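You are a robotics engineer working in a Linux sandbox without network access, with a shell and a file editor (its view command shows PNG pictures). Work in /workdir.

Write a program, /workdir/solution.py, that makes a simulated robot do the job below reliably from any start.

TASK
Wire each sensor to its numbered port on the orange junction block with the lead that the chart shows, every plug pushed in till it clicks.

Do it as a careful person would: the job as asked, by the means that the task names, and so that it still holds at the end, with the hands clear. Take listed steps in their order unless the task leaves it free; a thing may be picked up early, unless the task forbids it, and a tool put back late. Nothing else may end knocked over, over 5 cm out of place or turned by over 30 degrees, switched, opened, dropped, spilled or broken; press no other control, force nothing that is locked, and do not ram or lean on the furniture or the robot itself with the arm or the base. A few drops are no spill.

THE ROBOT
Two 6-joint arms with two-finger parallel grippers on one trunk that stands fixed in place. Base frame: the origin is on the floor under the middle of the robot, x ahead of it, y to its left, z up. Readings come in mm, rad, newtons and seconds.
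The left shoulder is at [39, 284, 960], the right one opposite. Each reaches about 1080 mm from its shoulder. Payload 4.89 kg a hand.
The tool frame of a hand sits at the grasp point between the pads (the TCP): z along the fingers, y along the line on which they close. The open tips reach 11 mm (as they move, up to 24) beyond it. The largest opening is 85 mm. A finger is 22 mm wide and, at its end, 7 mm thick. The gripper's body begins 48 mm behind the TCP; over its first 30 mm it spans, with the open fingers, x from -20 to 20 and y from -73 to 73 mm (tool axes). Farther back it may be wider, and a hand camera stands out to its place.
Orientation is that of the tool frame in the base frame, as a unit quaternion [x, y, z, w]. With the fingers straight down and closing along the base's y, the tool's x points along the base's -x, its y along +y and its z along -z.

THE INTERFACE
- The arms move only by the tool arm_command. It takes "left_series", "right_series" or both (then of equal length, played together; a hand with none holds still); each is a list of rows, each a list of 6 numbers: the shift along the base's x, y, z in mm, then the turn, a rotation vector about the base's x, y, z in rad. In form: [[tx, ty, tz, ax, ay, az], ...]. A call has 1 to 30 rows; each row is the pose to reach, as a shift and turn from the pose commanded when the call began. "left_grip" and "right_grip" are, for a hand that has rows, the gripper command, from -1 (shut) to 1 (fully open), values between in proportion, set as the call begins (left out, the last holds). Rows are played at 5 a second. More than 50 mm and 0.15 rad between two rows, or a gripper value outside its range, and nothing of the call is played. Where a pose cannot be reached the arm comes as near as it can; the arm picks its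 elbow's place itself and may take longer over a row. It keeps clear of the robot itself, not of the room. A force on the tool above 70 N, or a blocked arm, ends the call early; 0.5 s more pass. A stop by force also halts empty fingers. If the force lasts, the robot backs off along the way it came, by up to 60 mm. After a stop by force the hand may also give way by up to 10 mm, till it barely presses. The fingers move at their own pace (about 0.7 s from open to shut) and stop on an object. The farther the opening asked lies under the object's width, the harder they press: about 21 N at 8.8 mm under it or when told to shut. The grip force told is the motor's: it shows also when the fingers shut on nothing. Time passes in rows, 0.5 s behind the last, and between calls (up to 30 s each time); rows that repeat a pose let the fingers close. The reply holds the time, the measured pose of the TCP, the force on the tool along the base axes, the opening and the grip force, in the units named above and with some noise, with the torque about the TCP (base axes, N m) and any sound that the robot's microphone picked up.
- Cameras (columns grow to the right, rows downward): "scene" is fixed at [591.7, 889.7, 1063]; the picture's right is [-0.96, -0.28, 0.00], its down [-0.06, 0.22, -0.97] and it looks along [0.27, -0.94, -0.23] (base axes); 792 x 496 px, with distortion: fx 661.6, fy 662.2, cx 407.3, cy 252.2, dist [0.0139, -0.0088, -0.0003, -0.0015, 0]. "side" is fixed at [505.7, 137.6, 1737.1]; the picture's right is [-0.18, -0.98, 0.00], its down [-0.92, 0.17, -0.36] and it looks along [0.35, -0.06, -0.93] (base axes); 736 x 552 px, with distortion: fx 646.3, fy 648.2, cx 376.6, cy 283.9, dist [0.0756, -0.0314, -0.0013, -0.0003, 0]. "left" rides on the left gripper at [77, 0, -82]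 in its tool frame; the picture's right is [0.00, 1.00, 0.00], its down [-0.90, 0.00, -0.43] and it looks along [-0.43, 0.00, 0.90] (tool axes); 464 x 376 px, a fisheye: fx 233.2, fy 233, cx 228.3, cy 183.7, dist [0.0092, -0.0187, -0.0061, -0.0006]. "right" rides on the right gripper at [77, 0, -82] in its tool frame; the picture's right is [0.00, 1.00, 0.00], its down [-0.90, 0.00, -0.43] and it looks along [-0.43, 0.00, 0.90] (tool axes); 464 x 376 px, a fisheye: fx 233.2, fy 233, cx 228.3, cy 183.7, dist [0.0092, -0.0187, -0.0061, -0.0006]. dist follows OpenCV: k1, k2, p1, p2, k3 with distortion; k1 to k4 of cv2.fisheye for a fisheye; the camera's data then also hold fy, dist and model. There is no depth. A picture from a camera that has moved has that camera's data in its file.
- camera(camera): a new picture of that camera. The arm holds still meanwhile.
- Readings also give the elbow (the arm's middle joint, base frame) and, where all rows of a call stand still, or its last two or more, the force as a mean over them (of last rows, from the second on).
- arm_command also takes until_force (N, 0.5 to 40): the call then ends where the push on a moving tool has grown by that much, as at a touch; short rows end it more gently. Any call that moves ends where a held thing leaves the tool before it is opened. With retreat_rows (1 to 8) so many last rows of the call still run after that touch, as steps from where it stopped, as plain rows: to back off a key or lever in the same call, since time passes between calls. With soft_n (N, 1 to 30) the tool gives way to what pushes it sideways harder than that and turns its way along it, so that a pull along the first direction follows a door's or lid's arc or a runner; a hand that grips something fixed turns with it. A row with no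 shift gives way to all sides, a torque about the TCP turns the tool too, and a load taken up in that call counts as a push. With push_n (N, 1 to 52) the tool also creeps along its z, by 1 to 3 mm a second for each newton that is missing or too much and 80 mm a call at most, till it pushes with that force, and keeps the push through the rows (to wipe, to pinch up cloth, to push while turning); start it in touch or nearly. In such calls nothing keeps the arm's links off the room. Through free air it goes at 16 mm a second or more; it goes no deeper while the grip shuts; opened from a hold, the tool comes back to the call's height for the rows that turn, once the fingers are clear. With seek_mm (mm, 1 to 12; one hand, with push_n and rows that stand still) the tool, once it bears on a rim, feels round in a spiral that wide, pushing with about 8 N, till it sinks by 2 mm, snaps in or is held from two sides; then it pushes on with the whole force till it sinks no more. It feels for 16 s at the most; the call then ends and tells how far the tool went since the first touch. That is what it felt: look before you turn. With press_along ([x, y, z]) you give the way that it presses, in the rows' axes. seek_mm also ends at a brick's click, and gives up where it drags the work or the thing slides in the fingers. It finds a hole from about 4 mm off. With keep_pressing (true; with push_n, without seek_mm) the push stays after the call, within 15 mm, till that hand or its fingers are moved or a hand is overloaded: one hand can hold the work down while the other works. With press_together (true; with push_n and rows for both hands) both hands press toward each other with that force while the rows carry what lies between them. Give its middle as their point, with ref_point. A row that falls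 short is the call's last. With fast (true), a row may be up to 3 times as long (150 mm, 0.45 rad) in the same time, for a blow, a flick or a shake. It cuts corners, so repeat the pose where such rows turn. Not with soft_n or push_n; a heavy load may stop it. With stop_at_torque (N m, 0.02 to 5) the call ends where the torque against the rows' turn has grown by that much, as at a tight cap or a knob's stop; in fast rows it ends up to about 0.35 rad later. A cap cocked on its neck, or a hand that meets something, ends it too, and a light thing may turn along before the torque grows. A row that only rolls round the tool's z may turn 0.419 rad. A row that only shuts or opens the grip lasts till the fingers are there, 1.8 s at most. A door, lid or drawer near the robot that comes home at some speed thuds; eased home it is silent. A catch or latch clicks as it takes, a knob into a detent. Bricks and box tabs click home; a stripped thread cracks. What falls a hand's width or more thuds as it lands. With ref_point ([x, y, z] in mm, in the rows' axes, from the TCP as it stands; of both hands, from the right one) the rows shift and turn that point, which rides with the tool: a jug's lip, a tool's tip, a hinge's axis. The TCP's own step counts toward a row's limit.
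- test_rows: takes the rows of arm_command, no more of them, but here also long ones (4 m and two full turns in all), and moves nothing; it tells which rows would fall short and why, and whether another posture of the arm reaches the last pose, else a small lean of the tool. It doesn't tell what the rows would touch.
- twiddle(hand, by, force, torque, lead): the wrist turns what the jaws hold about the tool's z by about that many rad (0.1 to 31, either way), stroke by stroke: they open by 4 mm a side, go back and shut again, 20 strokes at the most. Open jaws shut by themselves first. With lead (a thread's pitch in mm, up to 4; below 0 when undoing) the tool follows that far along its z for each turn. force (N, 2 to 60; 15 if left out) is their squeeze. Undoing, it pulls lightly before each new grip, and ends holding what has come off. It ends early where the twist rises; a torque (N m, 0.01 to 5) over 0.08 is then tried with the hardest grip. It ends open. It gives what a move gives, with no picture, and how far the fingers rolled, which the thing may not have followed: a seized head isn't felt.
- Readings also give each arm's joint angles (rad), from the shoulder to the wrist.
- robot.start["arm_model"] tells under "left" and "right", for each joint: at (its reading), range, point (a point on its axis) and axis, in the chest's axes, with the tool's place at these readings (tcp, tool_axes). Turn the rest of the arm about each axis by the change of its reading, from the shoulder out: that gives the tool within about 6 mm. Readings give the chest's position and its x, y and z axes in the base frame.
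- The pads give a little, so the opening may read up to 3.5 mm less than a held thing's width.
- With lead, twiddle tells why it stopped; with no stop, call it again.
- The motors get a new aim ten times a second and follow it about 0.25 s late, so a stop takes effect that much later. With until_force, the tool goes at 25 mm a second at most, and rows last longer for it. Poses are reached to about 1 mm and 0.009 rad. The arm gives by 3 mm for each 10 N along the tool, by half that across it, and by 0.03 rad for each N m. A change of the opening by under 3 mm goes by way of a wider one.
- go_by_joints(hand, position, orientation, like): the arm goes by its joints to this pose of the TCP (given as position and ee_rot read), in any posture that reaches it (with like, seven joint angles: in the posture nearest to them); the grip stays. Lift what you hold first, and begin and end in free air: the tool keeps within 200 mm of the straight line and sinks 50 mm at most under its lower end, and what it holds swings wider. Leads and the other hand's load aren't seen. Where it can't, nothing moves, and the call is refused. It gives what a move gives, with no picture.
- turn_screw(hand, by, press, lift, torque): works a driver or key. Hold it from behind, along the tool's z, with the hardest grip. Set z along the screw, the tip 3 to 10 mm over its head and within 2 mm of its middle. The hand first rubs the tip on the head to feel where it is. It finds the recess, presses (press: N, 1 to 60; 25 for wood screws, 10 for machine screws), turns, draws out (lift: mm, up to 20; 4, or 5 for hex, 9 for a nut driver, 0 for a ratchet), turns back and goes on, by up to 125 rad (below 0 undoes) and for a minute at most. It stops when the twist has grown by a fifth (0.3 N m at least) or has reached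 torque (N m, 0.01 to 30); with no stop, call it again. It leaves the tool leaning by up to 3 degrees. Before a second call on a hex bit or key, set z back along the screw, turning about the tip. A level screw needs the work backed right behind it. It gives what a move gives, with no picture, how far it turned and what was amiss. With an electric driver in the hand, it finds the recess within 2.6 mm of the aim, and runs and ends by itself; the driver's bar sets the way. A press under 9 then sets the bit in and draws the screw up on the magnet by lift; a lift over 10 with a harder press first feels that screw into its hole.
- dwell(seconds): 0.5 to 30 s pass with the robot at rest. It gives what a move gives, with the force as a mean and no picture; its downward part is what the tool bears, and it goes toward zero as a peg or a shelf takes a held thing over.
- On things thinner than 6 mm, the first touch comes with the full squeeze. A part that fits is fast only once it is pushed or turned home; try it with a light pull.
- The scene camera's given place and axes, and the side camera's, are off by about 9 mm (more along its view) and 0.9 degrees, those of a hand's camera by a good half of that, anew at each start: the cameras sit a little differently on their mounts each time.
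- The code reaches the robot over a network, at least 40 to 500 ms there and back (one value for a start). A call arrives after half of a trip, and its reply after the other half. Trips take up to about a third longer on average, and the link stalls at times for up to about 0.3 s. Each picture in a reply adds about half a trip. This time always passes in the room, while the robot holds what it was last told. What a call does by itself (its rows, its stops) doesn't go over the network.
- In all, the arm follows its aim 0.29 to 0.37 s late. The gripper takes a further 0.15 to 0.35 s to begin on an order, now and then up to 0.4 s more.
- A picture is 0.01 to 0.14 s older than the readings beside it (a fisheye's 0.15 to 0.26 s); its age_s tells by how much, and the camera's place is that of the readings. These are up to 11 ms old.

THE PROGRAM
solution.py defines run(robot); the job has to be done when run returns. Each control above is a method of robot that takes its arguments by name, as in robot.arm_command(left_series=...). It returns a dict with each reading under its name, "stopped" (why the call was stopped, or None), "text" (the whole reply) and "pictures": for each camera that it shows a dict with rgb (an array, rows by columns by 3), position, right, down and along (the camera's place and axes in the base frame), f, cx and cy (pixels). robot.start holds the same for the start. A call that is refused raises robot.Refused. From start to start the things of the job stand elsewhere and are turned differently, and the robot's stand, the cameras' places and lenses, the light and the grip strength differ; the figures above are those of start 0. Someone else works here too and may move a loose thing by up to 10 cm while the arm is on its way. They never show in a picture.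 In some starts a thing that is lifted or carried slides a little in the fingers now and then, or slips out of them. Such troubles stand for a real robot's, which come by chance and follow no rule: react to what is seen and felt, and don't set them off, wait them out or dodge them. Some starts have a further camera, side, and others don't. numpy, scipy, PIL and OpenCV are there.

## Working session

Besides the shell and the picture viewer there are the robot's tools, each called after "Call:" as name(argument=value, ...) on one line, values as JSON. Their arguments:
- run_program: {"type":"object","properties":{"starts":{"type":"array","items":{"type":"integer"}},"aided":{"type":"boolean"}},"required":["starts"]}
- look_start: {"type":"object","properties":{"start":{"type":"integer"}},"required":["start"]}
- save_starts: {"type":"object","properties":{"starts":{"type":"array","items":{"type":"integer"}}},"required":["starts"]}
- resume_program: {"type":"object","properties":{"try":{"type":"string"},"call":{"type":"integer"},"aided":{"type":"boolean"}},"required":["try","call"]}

Start 0 reads:
clock: 0.0
left_position: [517.5, 215.6, 1104.3]
left_ee_rot: [0.0, 1.0, 0.0, 0.0]
left_wrist_force: [-0.1, -0.5, -0.1]
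left_torque: [0.0, -0.03, -0.06]
left_finger_gap: 85.3
left_gripper_force: 0.0
left_joint angles: [0.15, -0.017, 0.0, 1.686, 1.669, 1.571, 0.148]
left_elbow: [55.0, 414.5, 1386.4]
right_position: [578.1, -173.7, 1098.9]
right_ee_rot: [0.0, 1.0, 0.0, 0.0]
right_wrist_force: [-0.7, -0.1, 0.1]
right_torque: [-0.01, -0.01, -0.02]
right_finger_gap: 85.3
right_gripper_force: 0.1
right_joint angles: [0.208, 0.161, 0.0, 1.508, 1.669, 1.571, 0.208]
right_elbow: [123.0, -400.6, 1378.6]
chest position: [0.1, -0.1, 960.1]
chest axes: [[1.0, -0.0004, 0.0], [0.0004, 1.0, 0.0], [0.0, 0.0, 1.0]]
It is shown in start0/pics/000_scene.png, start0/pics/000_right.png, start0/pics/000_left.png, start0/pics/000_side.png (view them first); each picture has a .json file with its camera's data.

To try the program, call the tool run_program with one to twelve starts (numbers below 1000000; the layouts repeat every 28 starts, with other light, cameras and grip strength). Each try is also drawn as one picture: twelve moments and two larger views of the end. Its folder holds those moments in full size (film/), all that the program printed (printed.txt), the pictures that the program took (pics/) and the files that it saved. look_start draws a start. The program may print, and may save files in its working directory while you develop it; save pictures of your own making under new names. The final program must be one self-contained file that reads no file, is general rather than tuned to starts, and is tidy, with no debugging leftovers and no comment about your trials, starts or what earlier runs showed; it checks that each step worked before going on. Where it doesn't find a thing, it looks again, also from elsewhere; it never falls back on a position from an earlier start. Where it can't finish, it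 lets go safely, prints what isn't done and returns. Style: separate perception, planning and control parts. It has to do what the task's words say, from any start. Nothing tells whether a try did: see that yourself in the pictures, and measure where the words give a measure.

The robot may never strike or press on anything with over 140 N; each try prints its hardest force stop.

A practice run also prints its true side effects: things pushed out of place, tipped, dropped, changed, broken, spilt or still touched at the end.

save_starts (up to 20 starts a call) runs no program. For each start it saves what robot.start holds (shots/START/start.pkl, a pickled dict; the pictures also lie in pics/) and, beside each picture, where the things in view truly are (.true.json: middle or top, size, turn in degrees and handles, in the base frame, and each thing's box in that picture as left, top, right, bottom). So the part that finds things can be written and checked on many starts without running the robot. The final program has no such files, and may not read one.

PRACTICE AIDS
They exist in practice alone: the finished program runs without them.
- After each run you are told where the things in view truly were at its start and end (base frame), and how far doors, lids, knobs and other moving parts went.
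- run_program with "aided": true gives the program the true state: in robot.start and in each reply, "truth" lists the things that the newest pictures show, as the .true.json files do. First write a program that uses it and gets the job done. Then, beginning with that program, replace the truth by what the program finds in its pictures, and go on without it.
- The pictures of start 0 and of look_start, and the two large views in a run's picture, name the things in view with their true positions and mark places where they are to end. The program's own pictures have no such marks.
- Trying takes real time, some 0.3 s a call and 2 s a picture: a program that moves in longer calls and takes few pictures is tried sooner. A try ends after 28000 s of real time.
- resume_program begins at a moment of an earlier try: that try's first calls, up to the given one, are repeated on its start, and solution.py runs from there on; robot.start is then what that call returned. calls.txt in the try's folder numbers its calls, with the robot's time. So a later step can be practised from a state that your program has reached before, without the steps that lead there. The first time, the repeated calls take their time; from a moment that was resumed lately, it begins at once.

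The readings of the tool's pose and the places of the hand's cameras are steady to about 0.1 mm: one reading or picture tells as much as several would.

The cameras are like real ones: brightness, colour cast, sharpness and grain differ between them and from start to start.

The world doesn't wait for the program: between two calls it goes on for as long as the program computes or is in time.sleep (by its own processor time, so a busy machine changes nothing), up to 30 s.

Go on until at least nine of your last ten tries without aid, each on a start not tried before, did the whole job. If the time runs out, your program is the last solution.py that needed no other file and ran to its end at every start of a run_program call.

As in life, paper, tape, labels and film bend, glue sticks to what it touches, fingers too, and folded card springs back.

```bash
cd /workdir; ls -laR . | head -50; cat start0/pics/*.json; nproc; free -g; python3 -V
```

```text
.:
total 16
drwxr-xr-x  4 agent agent 4096 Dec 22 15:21 .
drwxr-xr-x 22 root  root  4096 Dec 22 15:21 ..
drwxr-xr-x  2 agent agent 4096 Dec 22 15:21 pics
drwxr-xr-x  3 agent agent 4096 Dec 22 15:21 start0

./pics:
total 8
drwxr-xr-x 2 agent agent 4096 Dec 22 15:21 .
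drwxr-xr-x 4 agent agent 4096 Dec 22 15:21 ..

./start0:
total 12
drwxr-xr-x 3 agent agent 4096 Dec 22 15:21 .
drwxr-xr-x 4 agent agent 4096 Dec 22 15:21 ..
drwxr-xr-x 2 agent agent 4096 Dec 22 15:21 pics

./start0/pics:
total 1424
drwxr-xr-x 2 agent agent   4096 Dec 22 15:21 .
drwxr-xr-x 3 agent agent   4096 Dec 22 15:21 ..
-rw-r--r-- 1 agent agent    272 Jan  1  1970 000_left.json
-rw-r--r-- 1 agent agent 224974 Jan  1  1970 000_left.png
-rw-r--r-- 1 agent agent    274 Jan  1  1970 000_right.json
-rw-r--r-- 1 agent agent 224737 Jan  1  1970 000_right.png
-rw-r--r-- 1 agent agent    273 Jan  1  1970 000_scene.json
-rw-r--r-- 1 agent agent 484364 Jan  1  1970 000_scene.png
-rw-r--r-- 1 agent agent    276 Jan  1  1970 000_side.json
-rw-r--r-- 1 agent agent 491615 Jan  1  1970 000_side.png
{"position": [440.8, 215.2, 1186.0], "right": [0.002, 1.0, -0.0013], "down": [0.9026, -0.0012, 0.4305], "along": [0.4305, -0.0021, -0.9026], "f": 233.2, "cx": 228.3, "cy": 183.7, "fy": 233.0, "dist": [0.0092, -0.0187, -0.0061, -0.0006], "model": "fisheye", "age_s": 0.247}{"position": [501.1, -174.2, 1180.3], "right": [0.0014, 1.0, -0.0001], "down": [0.9028, -0.0012, 0.4301], "along": [0.4301, -0.0007, -0.9028], "f": 233.2, "cx": 228.3, "cy": 183.7, "fy": 233.0, "dist": [0.0092, -0.0187, -0.0061, -0.0006], "model": "fisheye", "age_s": 0.192}{"position": [591.7, 889.7, 1063.0], "right": [-0.96, -0.28, 0.0], "down": [-0.0631, 0.2164, -0.9743], "along": [0.2727, -0.9353, -0.2254], "f": 661.6, "cx": 407.3, "cy": 252.2, "fy": 662.2, "dist": [0.0139, -0.0088, -0.0003, -0.0015, 0], "model": "radial", "age_s": 0.089}{"position": [505.7, 137.6, 1737.1], "right": [-0.1801, -0.9837, 0.0], "down": [-0.9187, 0.1682, -0.3572], "along": [0.3514, -0.0643, -0.934], "f": 646.3, "cx": 376.6, "cy": 283.9, "fy":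 648.2, "dist": [0.0756, -0.0314, -0.0013, -0.0003, 0], "model": "radial", "age_s": 0.046}2
               total        used        free      shared  buff/cache   available
Mem:               3           0           3           0           0           3
Swap:              0           0           0
Python 3.13.15
```

View /workdir/start0/pics/000_scene.png

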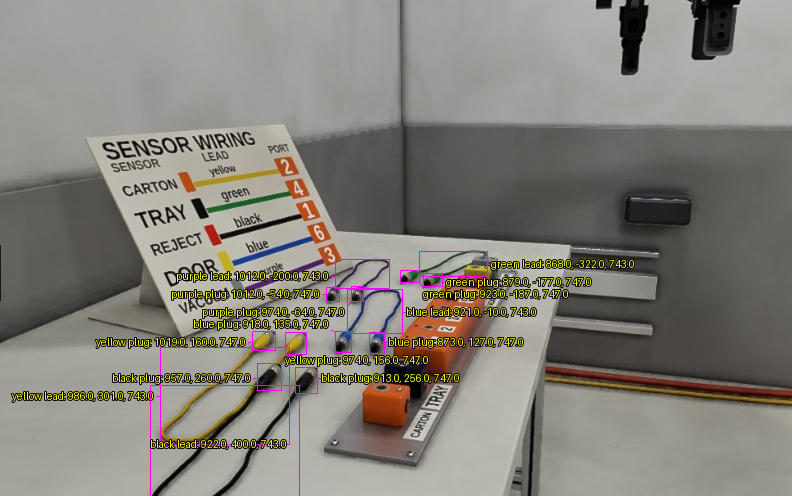

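View /workdir/start0/pics/000_side.png

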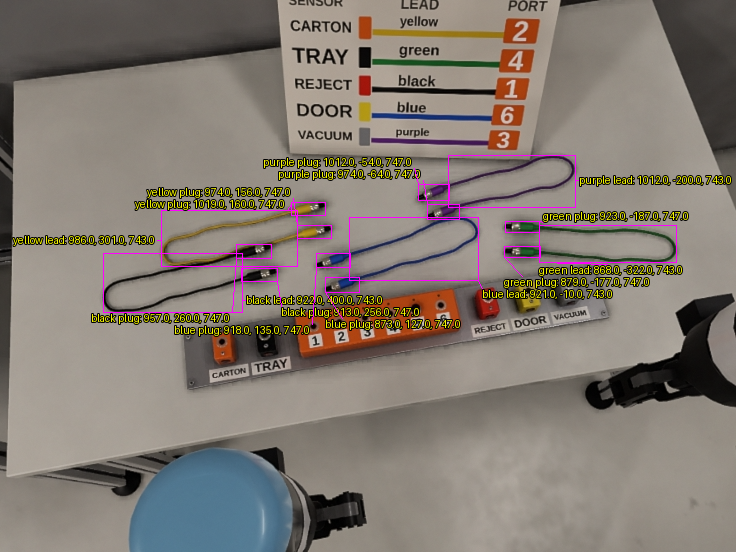

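View /workdir/start0/pics/000_left.png

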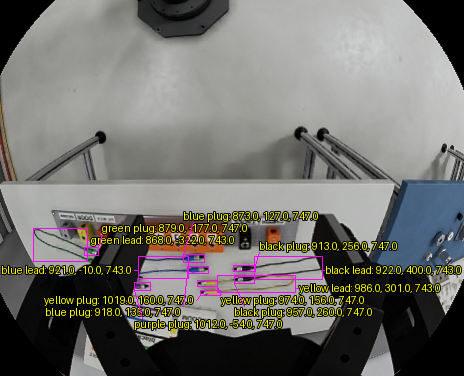

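View /workdir/start0/pics/000_right.png

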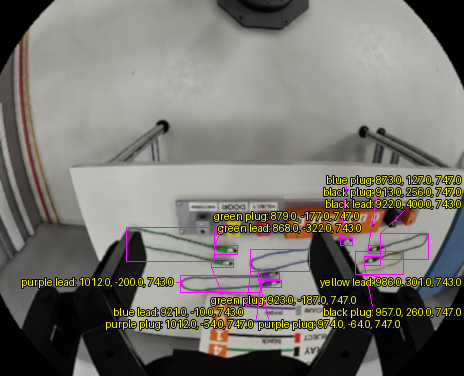

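Call:
save_starts(starts=[0,1,2,3,4,5,6,7,8,9,10,11,12,13])

```text
shots/0: start.pkl, pics/000_scene.true.json, pics/000_right.true.json, pics/000_left.true.json, pics/000_side.true.json
shots/1: start.pkl, pics/000_scene.true.json, pics/000_right.true.json, pics/000_left.true.json, pics/000_side.true.json
shots/2: start.pkl, pics/000_scene.true.json, pics/000_right.true.json, pics/000_left.true.json, pics/000_side.true.json
shots/3: start.pkl, pics/000_scene.true.json, pics/000_right.true.json, pics/000_left.true.json, pics/000_side.true.json
shots/4: start.pkl, pics/000_scene.true.json, pics/000_right.true.json, pics/000_left.true.json, pics/000_side.true.json
shots/5: start.pkl, pics/000_scene.true.json, pics/000_right.true.json, pics/000_left.true.json, pics/000_side.true.json
shots/6: start.pkl, pics/000_scene.true.json, pics/000_right.true.json, pics/000_left.true.json, pics/000_side.true.json
shots/7: start.pkl, pics/000_scene.true.json, pics/000_right.true.json, pics/000_left.true.json, pics/000_side.true.json
shots/8: start.pkl, pics/000_scene.true.json, pics/000_right.true.json, pics/000_left.true.json, pics/000_side.true.json
shots/9: start.pkl, pics/000_scene.true.json, pics/000_right.true.json, pics/000_left.true.json, pics/000_side.true.json
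shots/10: start.pkl, pics/000_scene.true.json, pics/000_right.true.json, pics/000_left.true.json, pics/000_side.true.json
shots/11: start.pkl, pics/000_scene.true.json, pics/000_right.true.json, pics/000_left.true.json, pics/000_side.true.json
shots/12: start.pkl, pics/000_scene.true.json, pics/000_right.true.json, pics/000_left.true.json, pics/000_side.true.json
shots/13: start.pkl, pics/000_scene.true.json, pics/000_right.true.json, pics/000_left.true.json, pics/000_side.true.json
```

```bash
cd /workdir; ls -la shots/0 shots/0/pics; cat shots/0/pics/000_side.true.json; python3 -c "
import pickle
s=pickle.load(open('shots/0/start.pkl','rb'))
for k,v in s.items():
    if k!='pictures': print(k,':',v)
for k,v in s['pictures'].items():
    print(k,{a:(b if a!='rgb' else b.shape) for a,b in v.items()})
"; pip list 2>/dev/null; fc-list | head
```

```text
shots/0:
total 3384
drwxr-xr-x  3 agent agent    4096 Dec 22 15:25 .
drwxr-xr-x 16 agent agent    4096 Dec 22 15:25 ..
drwxr-xr-x  2 agent agent    4096 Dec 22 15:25 pics
-rw-r--r--  1 agent agent 3449574 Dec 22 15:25 start.pkl

shots/0/pics:
total 1428
drwxr-xr-x 2 agent agent   4096 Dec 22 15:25 .
drwxr-xr-x 3 agent agent   4096 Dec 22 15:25 ..
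-rw-r--r-- 1 agent agent    272 Jan  1  1970 000_left.json
-rw-r--r-- 1 agent agent 217915 Jan  1  1970 000_left.png
-rw-r--r-- 1 agent agent   2701 Jan  1  1970 000_left.true.json
-rw-r--r-- 1 agent agent    274 Jan  1  1970 000_right.json
-rw-r--r-- 1 agent agent 214227 Jan  1  1970 000_right.png
-rw-r--r-- 1 agent agent   2705 Jan  1  1970 000_right.true.json
-rw-r--r-- 1 agent agent    273 Jan  1  1970 000_scene.json
-rw-r--r-- 1 agent agent 485628 Jan  1  1970 000_scene.png
-rw-r--r-- 1 agent agent   2792 Jan  1  1970 000_scene.true.json
-rw-r--r-- 1 agent agent    276 Jan  1  1970 000_side.json
-rw-r--r-- 1 agent agent 494472 Jan  1  1970 000_side.png
-rw-r--r-- 1 agent agent   2792 Jan  1  1970 000_side.true.json
{"time_s": 0.0, "things": [{"name": "yellow lead", "centre": [986.0, 301.0, 743.0], "corners": [[972.0, 184.0, 747.0], [1017.0, 187.0, 747.0], [996.0, 403.0, 742.0], [961.0, 400.0, 742.0]], "top_z": 747.0, "box": [161, 210, 297, 266]}, {"name": "yellow plug", "centre": [974.0, 156.0, 747.0], "size": [14.0, 14.0, 55.0], "yaw": -178.0, "tilt": 90, "foot_top_z": [740.0, 754.0], "box": [297, 225, 331, 238]}, {"name": "yellow plug", "centre": [1019.0, 160.0, 747.0], "size": [14.0, 14.0, 55.0], "yaw": -177.0, "tilt": 90, "foot_top_z": [740.0, 754.0], "box": [291, 202, 325, 215]}, {"name": "green lead", "centre": [868.0, -322.0, 743.0], "corners": [[857.0, -424.0, 742.0], [916.0, -214.0, 747.0], [873.0, -204.0, 747.0], [828.0, -415.0, 742.0]], "top_z": 747.0, "box": [539, 225, 676, 262]}, {"name": "green plug", "centre": [879.0, -177.0, 747.0], "size": [14.0, 14.0, 55.0], "yaw": 165.0, "tilt": 90, "foot_top_z": [740.0, 754.0], "box": [504, 246, 540, 257]}, {"name": "green plug", "centre": [923.0, -187.0, 747.0], "size": [14.0, 14.0, 55.0], "yaw": 165.0, "tilt":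 90, "foot_top_z": [740.0, 754.0], "box": [505, 221, 539, 232]}, {"name": "black lead", "centre": [922.0, 400.0, 743.0], "corners": [[910.0, 283.0, 747.0], [954.0, 287.0, 747.0], [930.0, 502.0, 742.0], [898.0, 497.0, 742.0]], "top_z": 747.0, "box": [103, 253, 242, 312]}, {"name": "black plug", "centre": [913.0, 256.0, 747.0], "size": [14.0, 14.0, 55.0], "yaw": -177.0, "tilt": 90, "foot_top_z": [740.0, 754.0], "box": [241, 268, 277, 281]}, {"name": "black plug", "centre": [957.0, 260.0, 747.0], "size": [14.0, 14.0, 55.0], "yaw": -176.0, "tilt": 90, "foot_top_z": [740.0, 754.0], "box": [236, 244, 271, 258]}, {"name": "blue lead", "centre": [921.0, -10.0, 743.0], "corners": [[922.0, -110.0, 742.0], [952.0, -104.0, 742.0], [923.0, 108.0, 747.0], [878.0, 100.0, 747.0]], "top_z": 747.0, "box": [349, 217, 478, 280]}, {"name": "blue plug", "centre": [873.0, 127.0, 747.0], "size": [14.0, 14.0, 55.0], "yaw": -172.0, "tilt": 90, "foot_top_z": [740.0, 754.0], "box": [325, 277, 359, 292]}, {"name": "blue plug", "centre": [918.0, 135.0, 747.0], "size": [14.0, 14.0, 55.0], "yaw": -172.0, "tilt": 90, "foot_top_z": [740.0, 754.0], "box": [316, 253, 350, 267]}, {"name": "purple lead", "centre": [1012.0, -200.0, 743.0], "corners": [[1005.0, -298.0, 742.0], [1040.0, -294.0, 742.0], [1019.0, -80.0, 747.0], [979.0, -91.0, 747.0]], "top_z": 747.0, "box": [448, 155, 575, 207]}, {"name": "purple plug", "centre": [974.0, -64.0, 747.0], "size": [14.0, 14.0, 55.0], "yaw": -172.0, "tilt": 90, "foot_top_z": [740.0, 754.0], "box": [427, 204, 459, 219]}, {"name": "purple plug", "centre": [1012.0, -54.0, 747.0], "size": [14.0, 14.0, 55.0], "yaw": -168.0, "tilt": 90, "foot_top_z": [740.0, 754.0], "box": [418, 184, 449, 200]}]}stopped : None
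text : clock: 0.0
left_position: [517.5, 215.6, 1104.3]
left_ee_rot: [0.0, 1.0, 0.0, 0.0]
left_wrist_force: [-0.1, -0.5, -0.1]
left_torque: [0.0, -0.03, -0.06]
left_finger_gap: 85.3
left_gripper_force: 0.0
left_joint angles: [0.15, -0.017, 0.0, 1.686, 1.669, 1.571, 0.148]
left_elbow: [55.0, 414.5, 1386.4]
right_position: [578.1, -173.7, 1098.9]
right_ee_rot: [0.0, 1.0, 0.0, 0.0]
right_wrist_force: [-0.7, -0.1, 0.1]
right_torque: [-0.01, -0.01, -0.02]
right_finger_gap: 85.3
right_gripper_force: 0.1
right_joint angles: [0.208, 0.161, 0.0, 1.508, 1.669, 1.571, 0.208]
right_elbow: [123.0, -400.6, 1378.6]
chest position: [0.1, -0.1, 960.1]
chest axes: [[1.0, -0.0004, 0.0], [0.0004, 1.0, 0.0], [0.0, 0.0, 1.0]]
clock : 0.0
left_position : [517.5, 215.6, 1104.3]
left_ee_rot : [0.0, 1.0, 0.0, 0.0]
left_wrist_force : [-0.1, -0.5, -0.1]
left_torque : [0.0, -0.03, -0.06]
left_finger_gap : 85.3
left_gripper_force : 0.0
left_joint angles : [0.15, -0.017, 0.0, 1.686, 1.669, 1.571, 0.148]
left_elbow : [55.0, 414.5, 1386.4]
right_position : [578.1, -173.7, 1098.9]
right_ee_rot : [0.0, 1.0, 0.0, 0.0]
right_wrist_force : [-0.7, -0.1, 0.1]
right_torque : [-0.01, -0.01, -0.02]
right_finger_gap : 85.3
right_gripper_force : 0.1
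right_joint angles : [0.208, 0.161, 0.0, 1.508, 1.669, 1.571, 0.208]
right_elbow : [123.0, -400.6, 1378.6]
chest position : [0.1, -0.1, 960.1]
chest axes : [[1.0, -0.0004, 0.0], [0.0004, 1.0, 0.0], [0.0, 0.0, 1.0]]
arm_model : {'left': {'at': [0.1494, -0.01728, 0.0, 1.68669, 1.66941, 1.5708, 0.14905], 'range': [[-2.96706, 2.96706], [-1.65806, 1.95477], [0.0, 0.0], [0.03491, 2.86234], [-1.15192, 4.76475], [-2.96706, 2.96706], [-3.05433, 3.05433]], 'point': [[60.0, 420.0, 0.0], [39.5, 283.5, 0.0], [39.5, 283.5, 0.0], [51.7, 414.2, 424.9], [437.5, 356.1, 386.4], [418.6, 230.5, 386.4], [517.4, 215.6, 286.4]], 'axis': [[0.0, 0.0, -1.0], [0.1489, 0.9889, 0.0], [0.0, 0.0, 0.0], [0.1489, 0.9889, 0.0], [-0.1489, -0.9889, 0.0], [0.9889, -0.1489, 0.0], [0.0, 0.0, 1.0]], 'slides': [False, False, False, False, False, False, False], 'tcp': [517.4, 215.6, 144.3], 'tool_axes': [[-1.0, 0.0004, 0.0], [0.0004, 1.0, 0.0], [0.0, 0.0, -1.0]]}, 'right': {'at': [0.20787, 0.16074, 0.0, 1.50849, 1.66906, 1.56992, 0.20804], 'range': [[-2.96706, 2.96706], [-1.65806, 1.95477], [0.0, 0.0], [0.03491, 2.86234], [-1.15192, 4.76475], [-2.96706, 2.96706], [-3.05433, 3.05433]], 'point': [[60.0, -420.0, 0.0], [31.5, -285.0, 0.0], [31.5, -285.0, 0.0], [125.1, -399.1, 419.5], [506.8, -318.6, 381.0], [480.6, -194.3, 381.0], [578.4, -173.6, 281.0]], 'axis': [[0.0, 0.0, 1.0], [-0.2065, 0.9785, 0.0], [0.0, 0.0, 0.0], [-0.2065, 0.9785, 0.0], [0.2065, -0.9785, 0.0], [-0.9785, -0.2065, 0.0003], [-0.0004, 0.0008, -1.0]], 'slides': [False, False, False, False, False, False, False], 'tcp': [578.3, -173.5, 138.9], 'tool_axes': [[-1.0, 0.0001, 0.0004], [0.0001, 1.0, 0.0008], [-0.0004, 0.0008, -1.0]]}}
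scene {'position': array([ 591.7,  889.7, 1063. ]), 'right': array([-0.96, -0.28,  0.  ]), 'down': array([-0.0631,  0.2164, -0.9743]), 'along': array([ 0.2727, -0.9353, -0.2254]), 'f': 661.6, 'cx': 407.3, 'cy': 252.2, 'fy': 662.2, 'dist': array([ 0.0139, -0.0088, -0.0003, -0.0015,  0.    ]), 'model': 'radial', 'age_s': 0.089, 'rgb': (496, 792, 3)}
right {'position': array([ 501.1, -174.2, 1180.3]), 'right': array([ 1.4e-03,  1.0e+00, -1.0e-04]), 'down': array([ 0.9028, -0.0012,  0.4301]), 'along': array([ 4.301e-01, -7.000e-04, -9.028e-01]), 'f': 233.2, 'cx': 228.3, 'cy': 183.7, 'fy': 233.0, 'dist': array([ 0.0092, -0.0187, -0.0061, -0.0006]), 'model': 'fisheye', 'age_s': 0.192, 'rgb': (376, 464, 3)}
left {'position': array([ 440.8,  215.2, 1186. ]), 'right': array([ 0.002 ,  1.    , -0.0013]), 'down': array([ 0.9026, -0.0012,  0.4305]), 'along': array([ 0.4305, -0.0021, -0.9026]), 'f': 233.2, 'cx': 228.3, 'cy': 183.7, 'fy': 233.0, 'dist': array([ 0.0092, -0.0187, -0.0061, -0.0006]), 'model': 'fisheye', 'age_s': 0.247, 'rgb': (376, 464, 3)}
side {'position': array([ 505.7,  137.6, 1737.1]), 'right': array([-0.1801, -0.9837,  0.    ]), 'down': array([-0.9187,  0.1682, -0.3572]), 'along': array([ 0.3514, -0.0643, -0.934 ]), 'f': 646.3, 'cx': 376.6, 'cy': 283.9, 'fy': 648.2, 'dist': array([ 0.0756, -0.0314, -0.0013, -0.0003,  0.    ]), 'model': 'radial', 'age_s': 0.046, 'rgb': (552, 736, 3)}bash: fc-list: command not found
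```

```bash
cd /workdir; mkdir -p tmp; cat > tmp/mont.py <<'E'
import pickle,sys,cv2,numpy as np
def mont(ims,cols):
    h=max(i.shape[0] for i in ims);w=max(i.shape[1] for i in ims)
    rows=(len(ims)+cols-1)//cols
    M=np.zeros((rows*h,cols*w,3),np.uint8)
    for k,i in enumerate(ims):
        M[k//cols*h:k//cols*h+i.shape[0],k%cols*w:k%cols*w+i.shape[1]]=i
    return M
if __name__=='__main__':
  for cam in ['side','scene']:
    for g,ss in enumerate([range(0,6),range(6,12),range(12,14)]):
        ims=[]
        for s in ss:
            d=pickle.load(open(f'shots/{s}/start.pkl','rb'))
            if cam in d['pictures']:
                im=d['pictures'][cam]['rgb'][:,:,::-1].copy()
                cv2.putText(im,str(s),(10,30),0,1,(0,0,255),2)
                ims.append(im)
        cv2.imwrite(f'tmp/m_{cam}{g}.png',mont(ims,2))
  for s in range(14):
    d=pickle.load(open(f'shots/{s}/start.pkl','rb'))
    print(s,d['chest position'],d['left_position'],d['right_position'],[(k,v['rgb'].shape,v['f'],v.get('model')) for k,v in d['pictures'].items()])
E
python3 tmp/mont.py
```

```text
0 [0.1, -0.1, 960.1] [517.5, 215.6, 1104.3] [578.1, -173.7, 1098.9] [('scene', (496, 792, 3), 661.6, 'radial'), ('right', (376, 464, 3), 233.2, 'fisheye'), ('left', (376, 464, 3), 233.2, 'fisheye'), ('side', (552, 736, 3), 646.3, 'radial')]
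1 [-0.0, -0.1, 959.9] [696.8, 370.6, 1054.3] [555.3, -234.9, 1106.4] [('scene', (496, 792, 3), 672.3, 'radial'), ('right', (376, 464, 3), 233.2, 'fisheye'), ('left', (376, 464, 3), 233.2, 'fisheye'), ('side', (552, 736, 3), 439.7, 'radial')]
2 [0.1, -0.1, 960.0] [664.0, 170.5, 1037.0] [618.8, -263.4, 1077.2] [('scene', (496, 792, 3), 672.3, 'radial'), ('right', (376, 464, 3), 233.2, 'fisheye'), ('left', (376, 464, 3), 233.2, 'fisheye'), ('side', (552, 736, 3), 626.2, 'radial')]
3 [-0.1, 0.2, 960.0] [526.2, 193.2, 1054.8] [521.2, -287.6, 1099.4] [('scene', (496, 792, 3), 552.9, 'radial'), ('right', (376, 464, 3), 233.2, 'fisheye'), ('left', (376, 464, 3), 233.2, 'fisheye'), ('side', (552, 736, 3), 620.7, 'radial')]
4 [0.1, -0.0, 960.1] [601.9, 297.4, 1023.8] [602.4, -236.9, 1065.5] [('scene', (496, 792, 3), 672.3, 'radial'), ('right', (376, 464, 3), 233.2, 'fisheye'), ('left', (376, 464, 3), 233.2, 'fisheye'), ('side', (552, 736, 3), 571.6, 'radial')]
5 [-0.2, 0.1, 960.0] [669.4, 306.3, 1001.4] [622.4, -300.0, 1029.7] [('scene', (496, 792, 3), 672.3, 'radial'), ('right', (376, 464, 3), 233.2, 'fisheye'), ('left', (376, 464, 3), 233.2, 'fisheye'), ('side', (552, 736, 3), 627.3, 'radial')]
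6 [0.0, 0.1, 959.9] [622.2, 282.5, 1071.4] [535.1, -167.0, 1079.3] [('scene', (496, 792, 3), 672.3, 'radial'), ('right', (376, 464, 3), 233.2, 'fisheye'), ('left', (376, 464, 3), 233.2, 'fisheye'), ('side', (552, 736, 3), 459.3, 'radial')]
7 [0.1, -0.2, 959.8] [397.3, 596.3, 1038.8] [524.2, -197.5, 1080.8] [('scene', (496, 792, 3), 672.3, 'radial'), ('right', (376, 464, 3), 233.2, 'fisheye'), ('left', (376, 464, 3), 233.2, 'fisheye'), ('side', (552, 736, 3), 514.6, 'radial')]
8 [0.0, -0.2, 960.0] [522.0, 204.5, 1045.4] [499.1, -332.7, 1025.3] [('scene', (496, 792, 3), 672.3, 'radial'), ('right', (376, 464, 3), 233.2, 'fisheye'), ('left', (376, 464, 3), 233.2, 'fisheye'), ('side', (552, 736, 3), 512.9, 'radial')]
9 [-0.0, -0.0, 960.0] [648.8, 213.7, 1074.2] [629.1, -249.5, 1005.0] [('scene', (496, 792, 3), 672.3, 'radial'), ('right', (376, 464, 3), 233.2, 'fisheye'), ('left', (376, 464, 3), 233.2, 'fisheye'), ('side', (552, 736, 3), 590.1, 'radial')]
10 [0.0, 0.1, 960.0] [587.5, 285.3, 1069.7] [556.2, -251.3, 1030.2] [('scene', (496, 792, 3), 672.3, 'radial'), ('right', (376, 464, 3), 233.2, 'fisheye'), ('left', (376, 464, 3), 233.2, 'fisheye'), ('side', (552, 736, 3), 649.9, 'radial')]
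11 [0.0, -0.1, 960.1] [556.8, 234.9, 1102.5] [633.7, -337.7, 1076.2] [('scene', (496, 792, 3), 672.3, 'radial'), ('right', (376, 464, 3), 233.2, 'fisheye'), ('left', (376, 464, 3), 233.2, 'fisheye'), ('side', (552, 736, 3), 510.1, 'radial')]
12 [-0.1, -0.0, 960.0] [650.2, 195.4, 1005.3] [645.3, -378.5, 1066.2] [('scene', (496, 792, 3), 517.1, 'radial'), ('right', (376, 464, 3), 233.2, 'fisheye'), ('left', (376, 464, 3), 233.2, 'fisheye'), ('side', (552, 736, 3), 621.8, 'radial')]
13 [0.3, -0.0, 959.9] [544.0, 238.4, 1080.5] [669.2, -299.4, 1080.0] [('scene', (496, 792, 3), 476.4, 'radial'), ('right', (376, 464, 3), 233.2, 'fisheye'), ('left', (376, 464, 3), 233.2, 'fisheye'), ('side', (552, 736, 3), 742.8, 'radial')]
```

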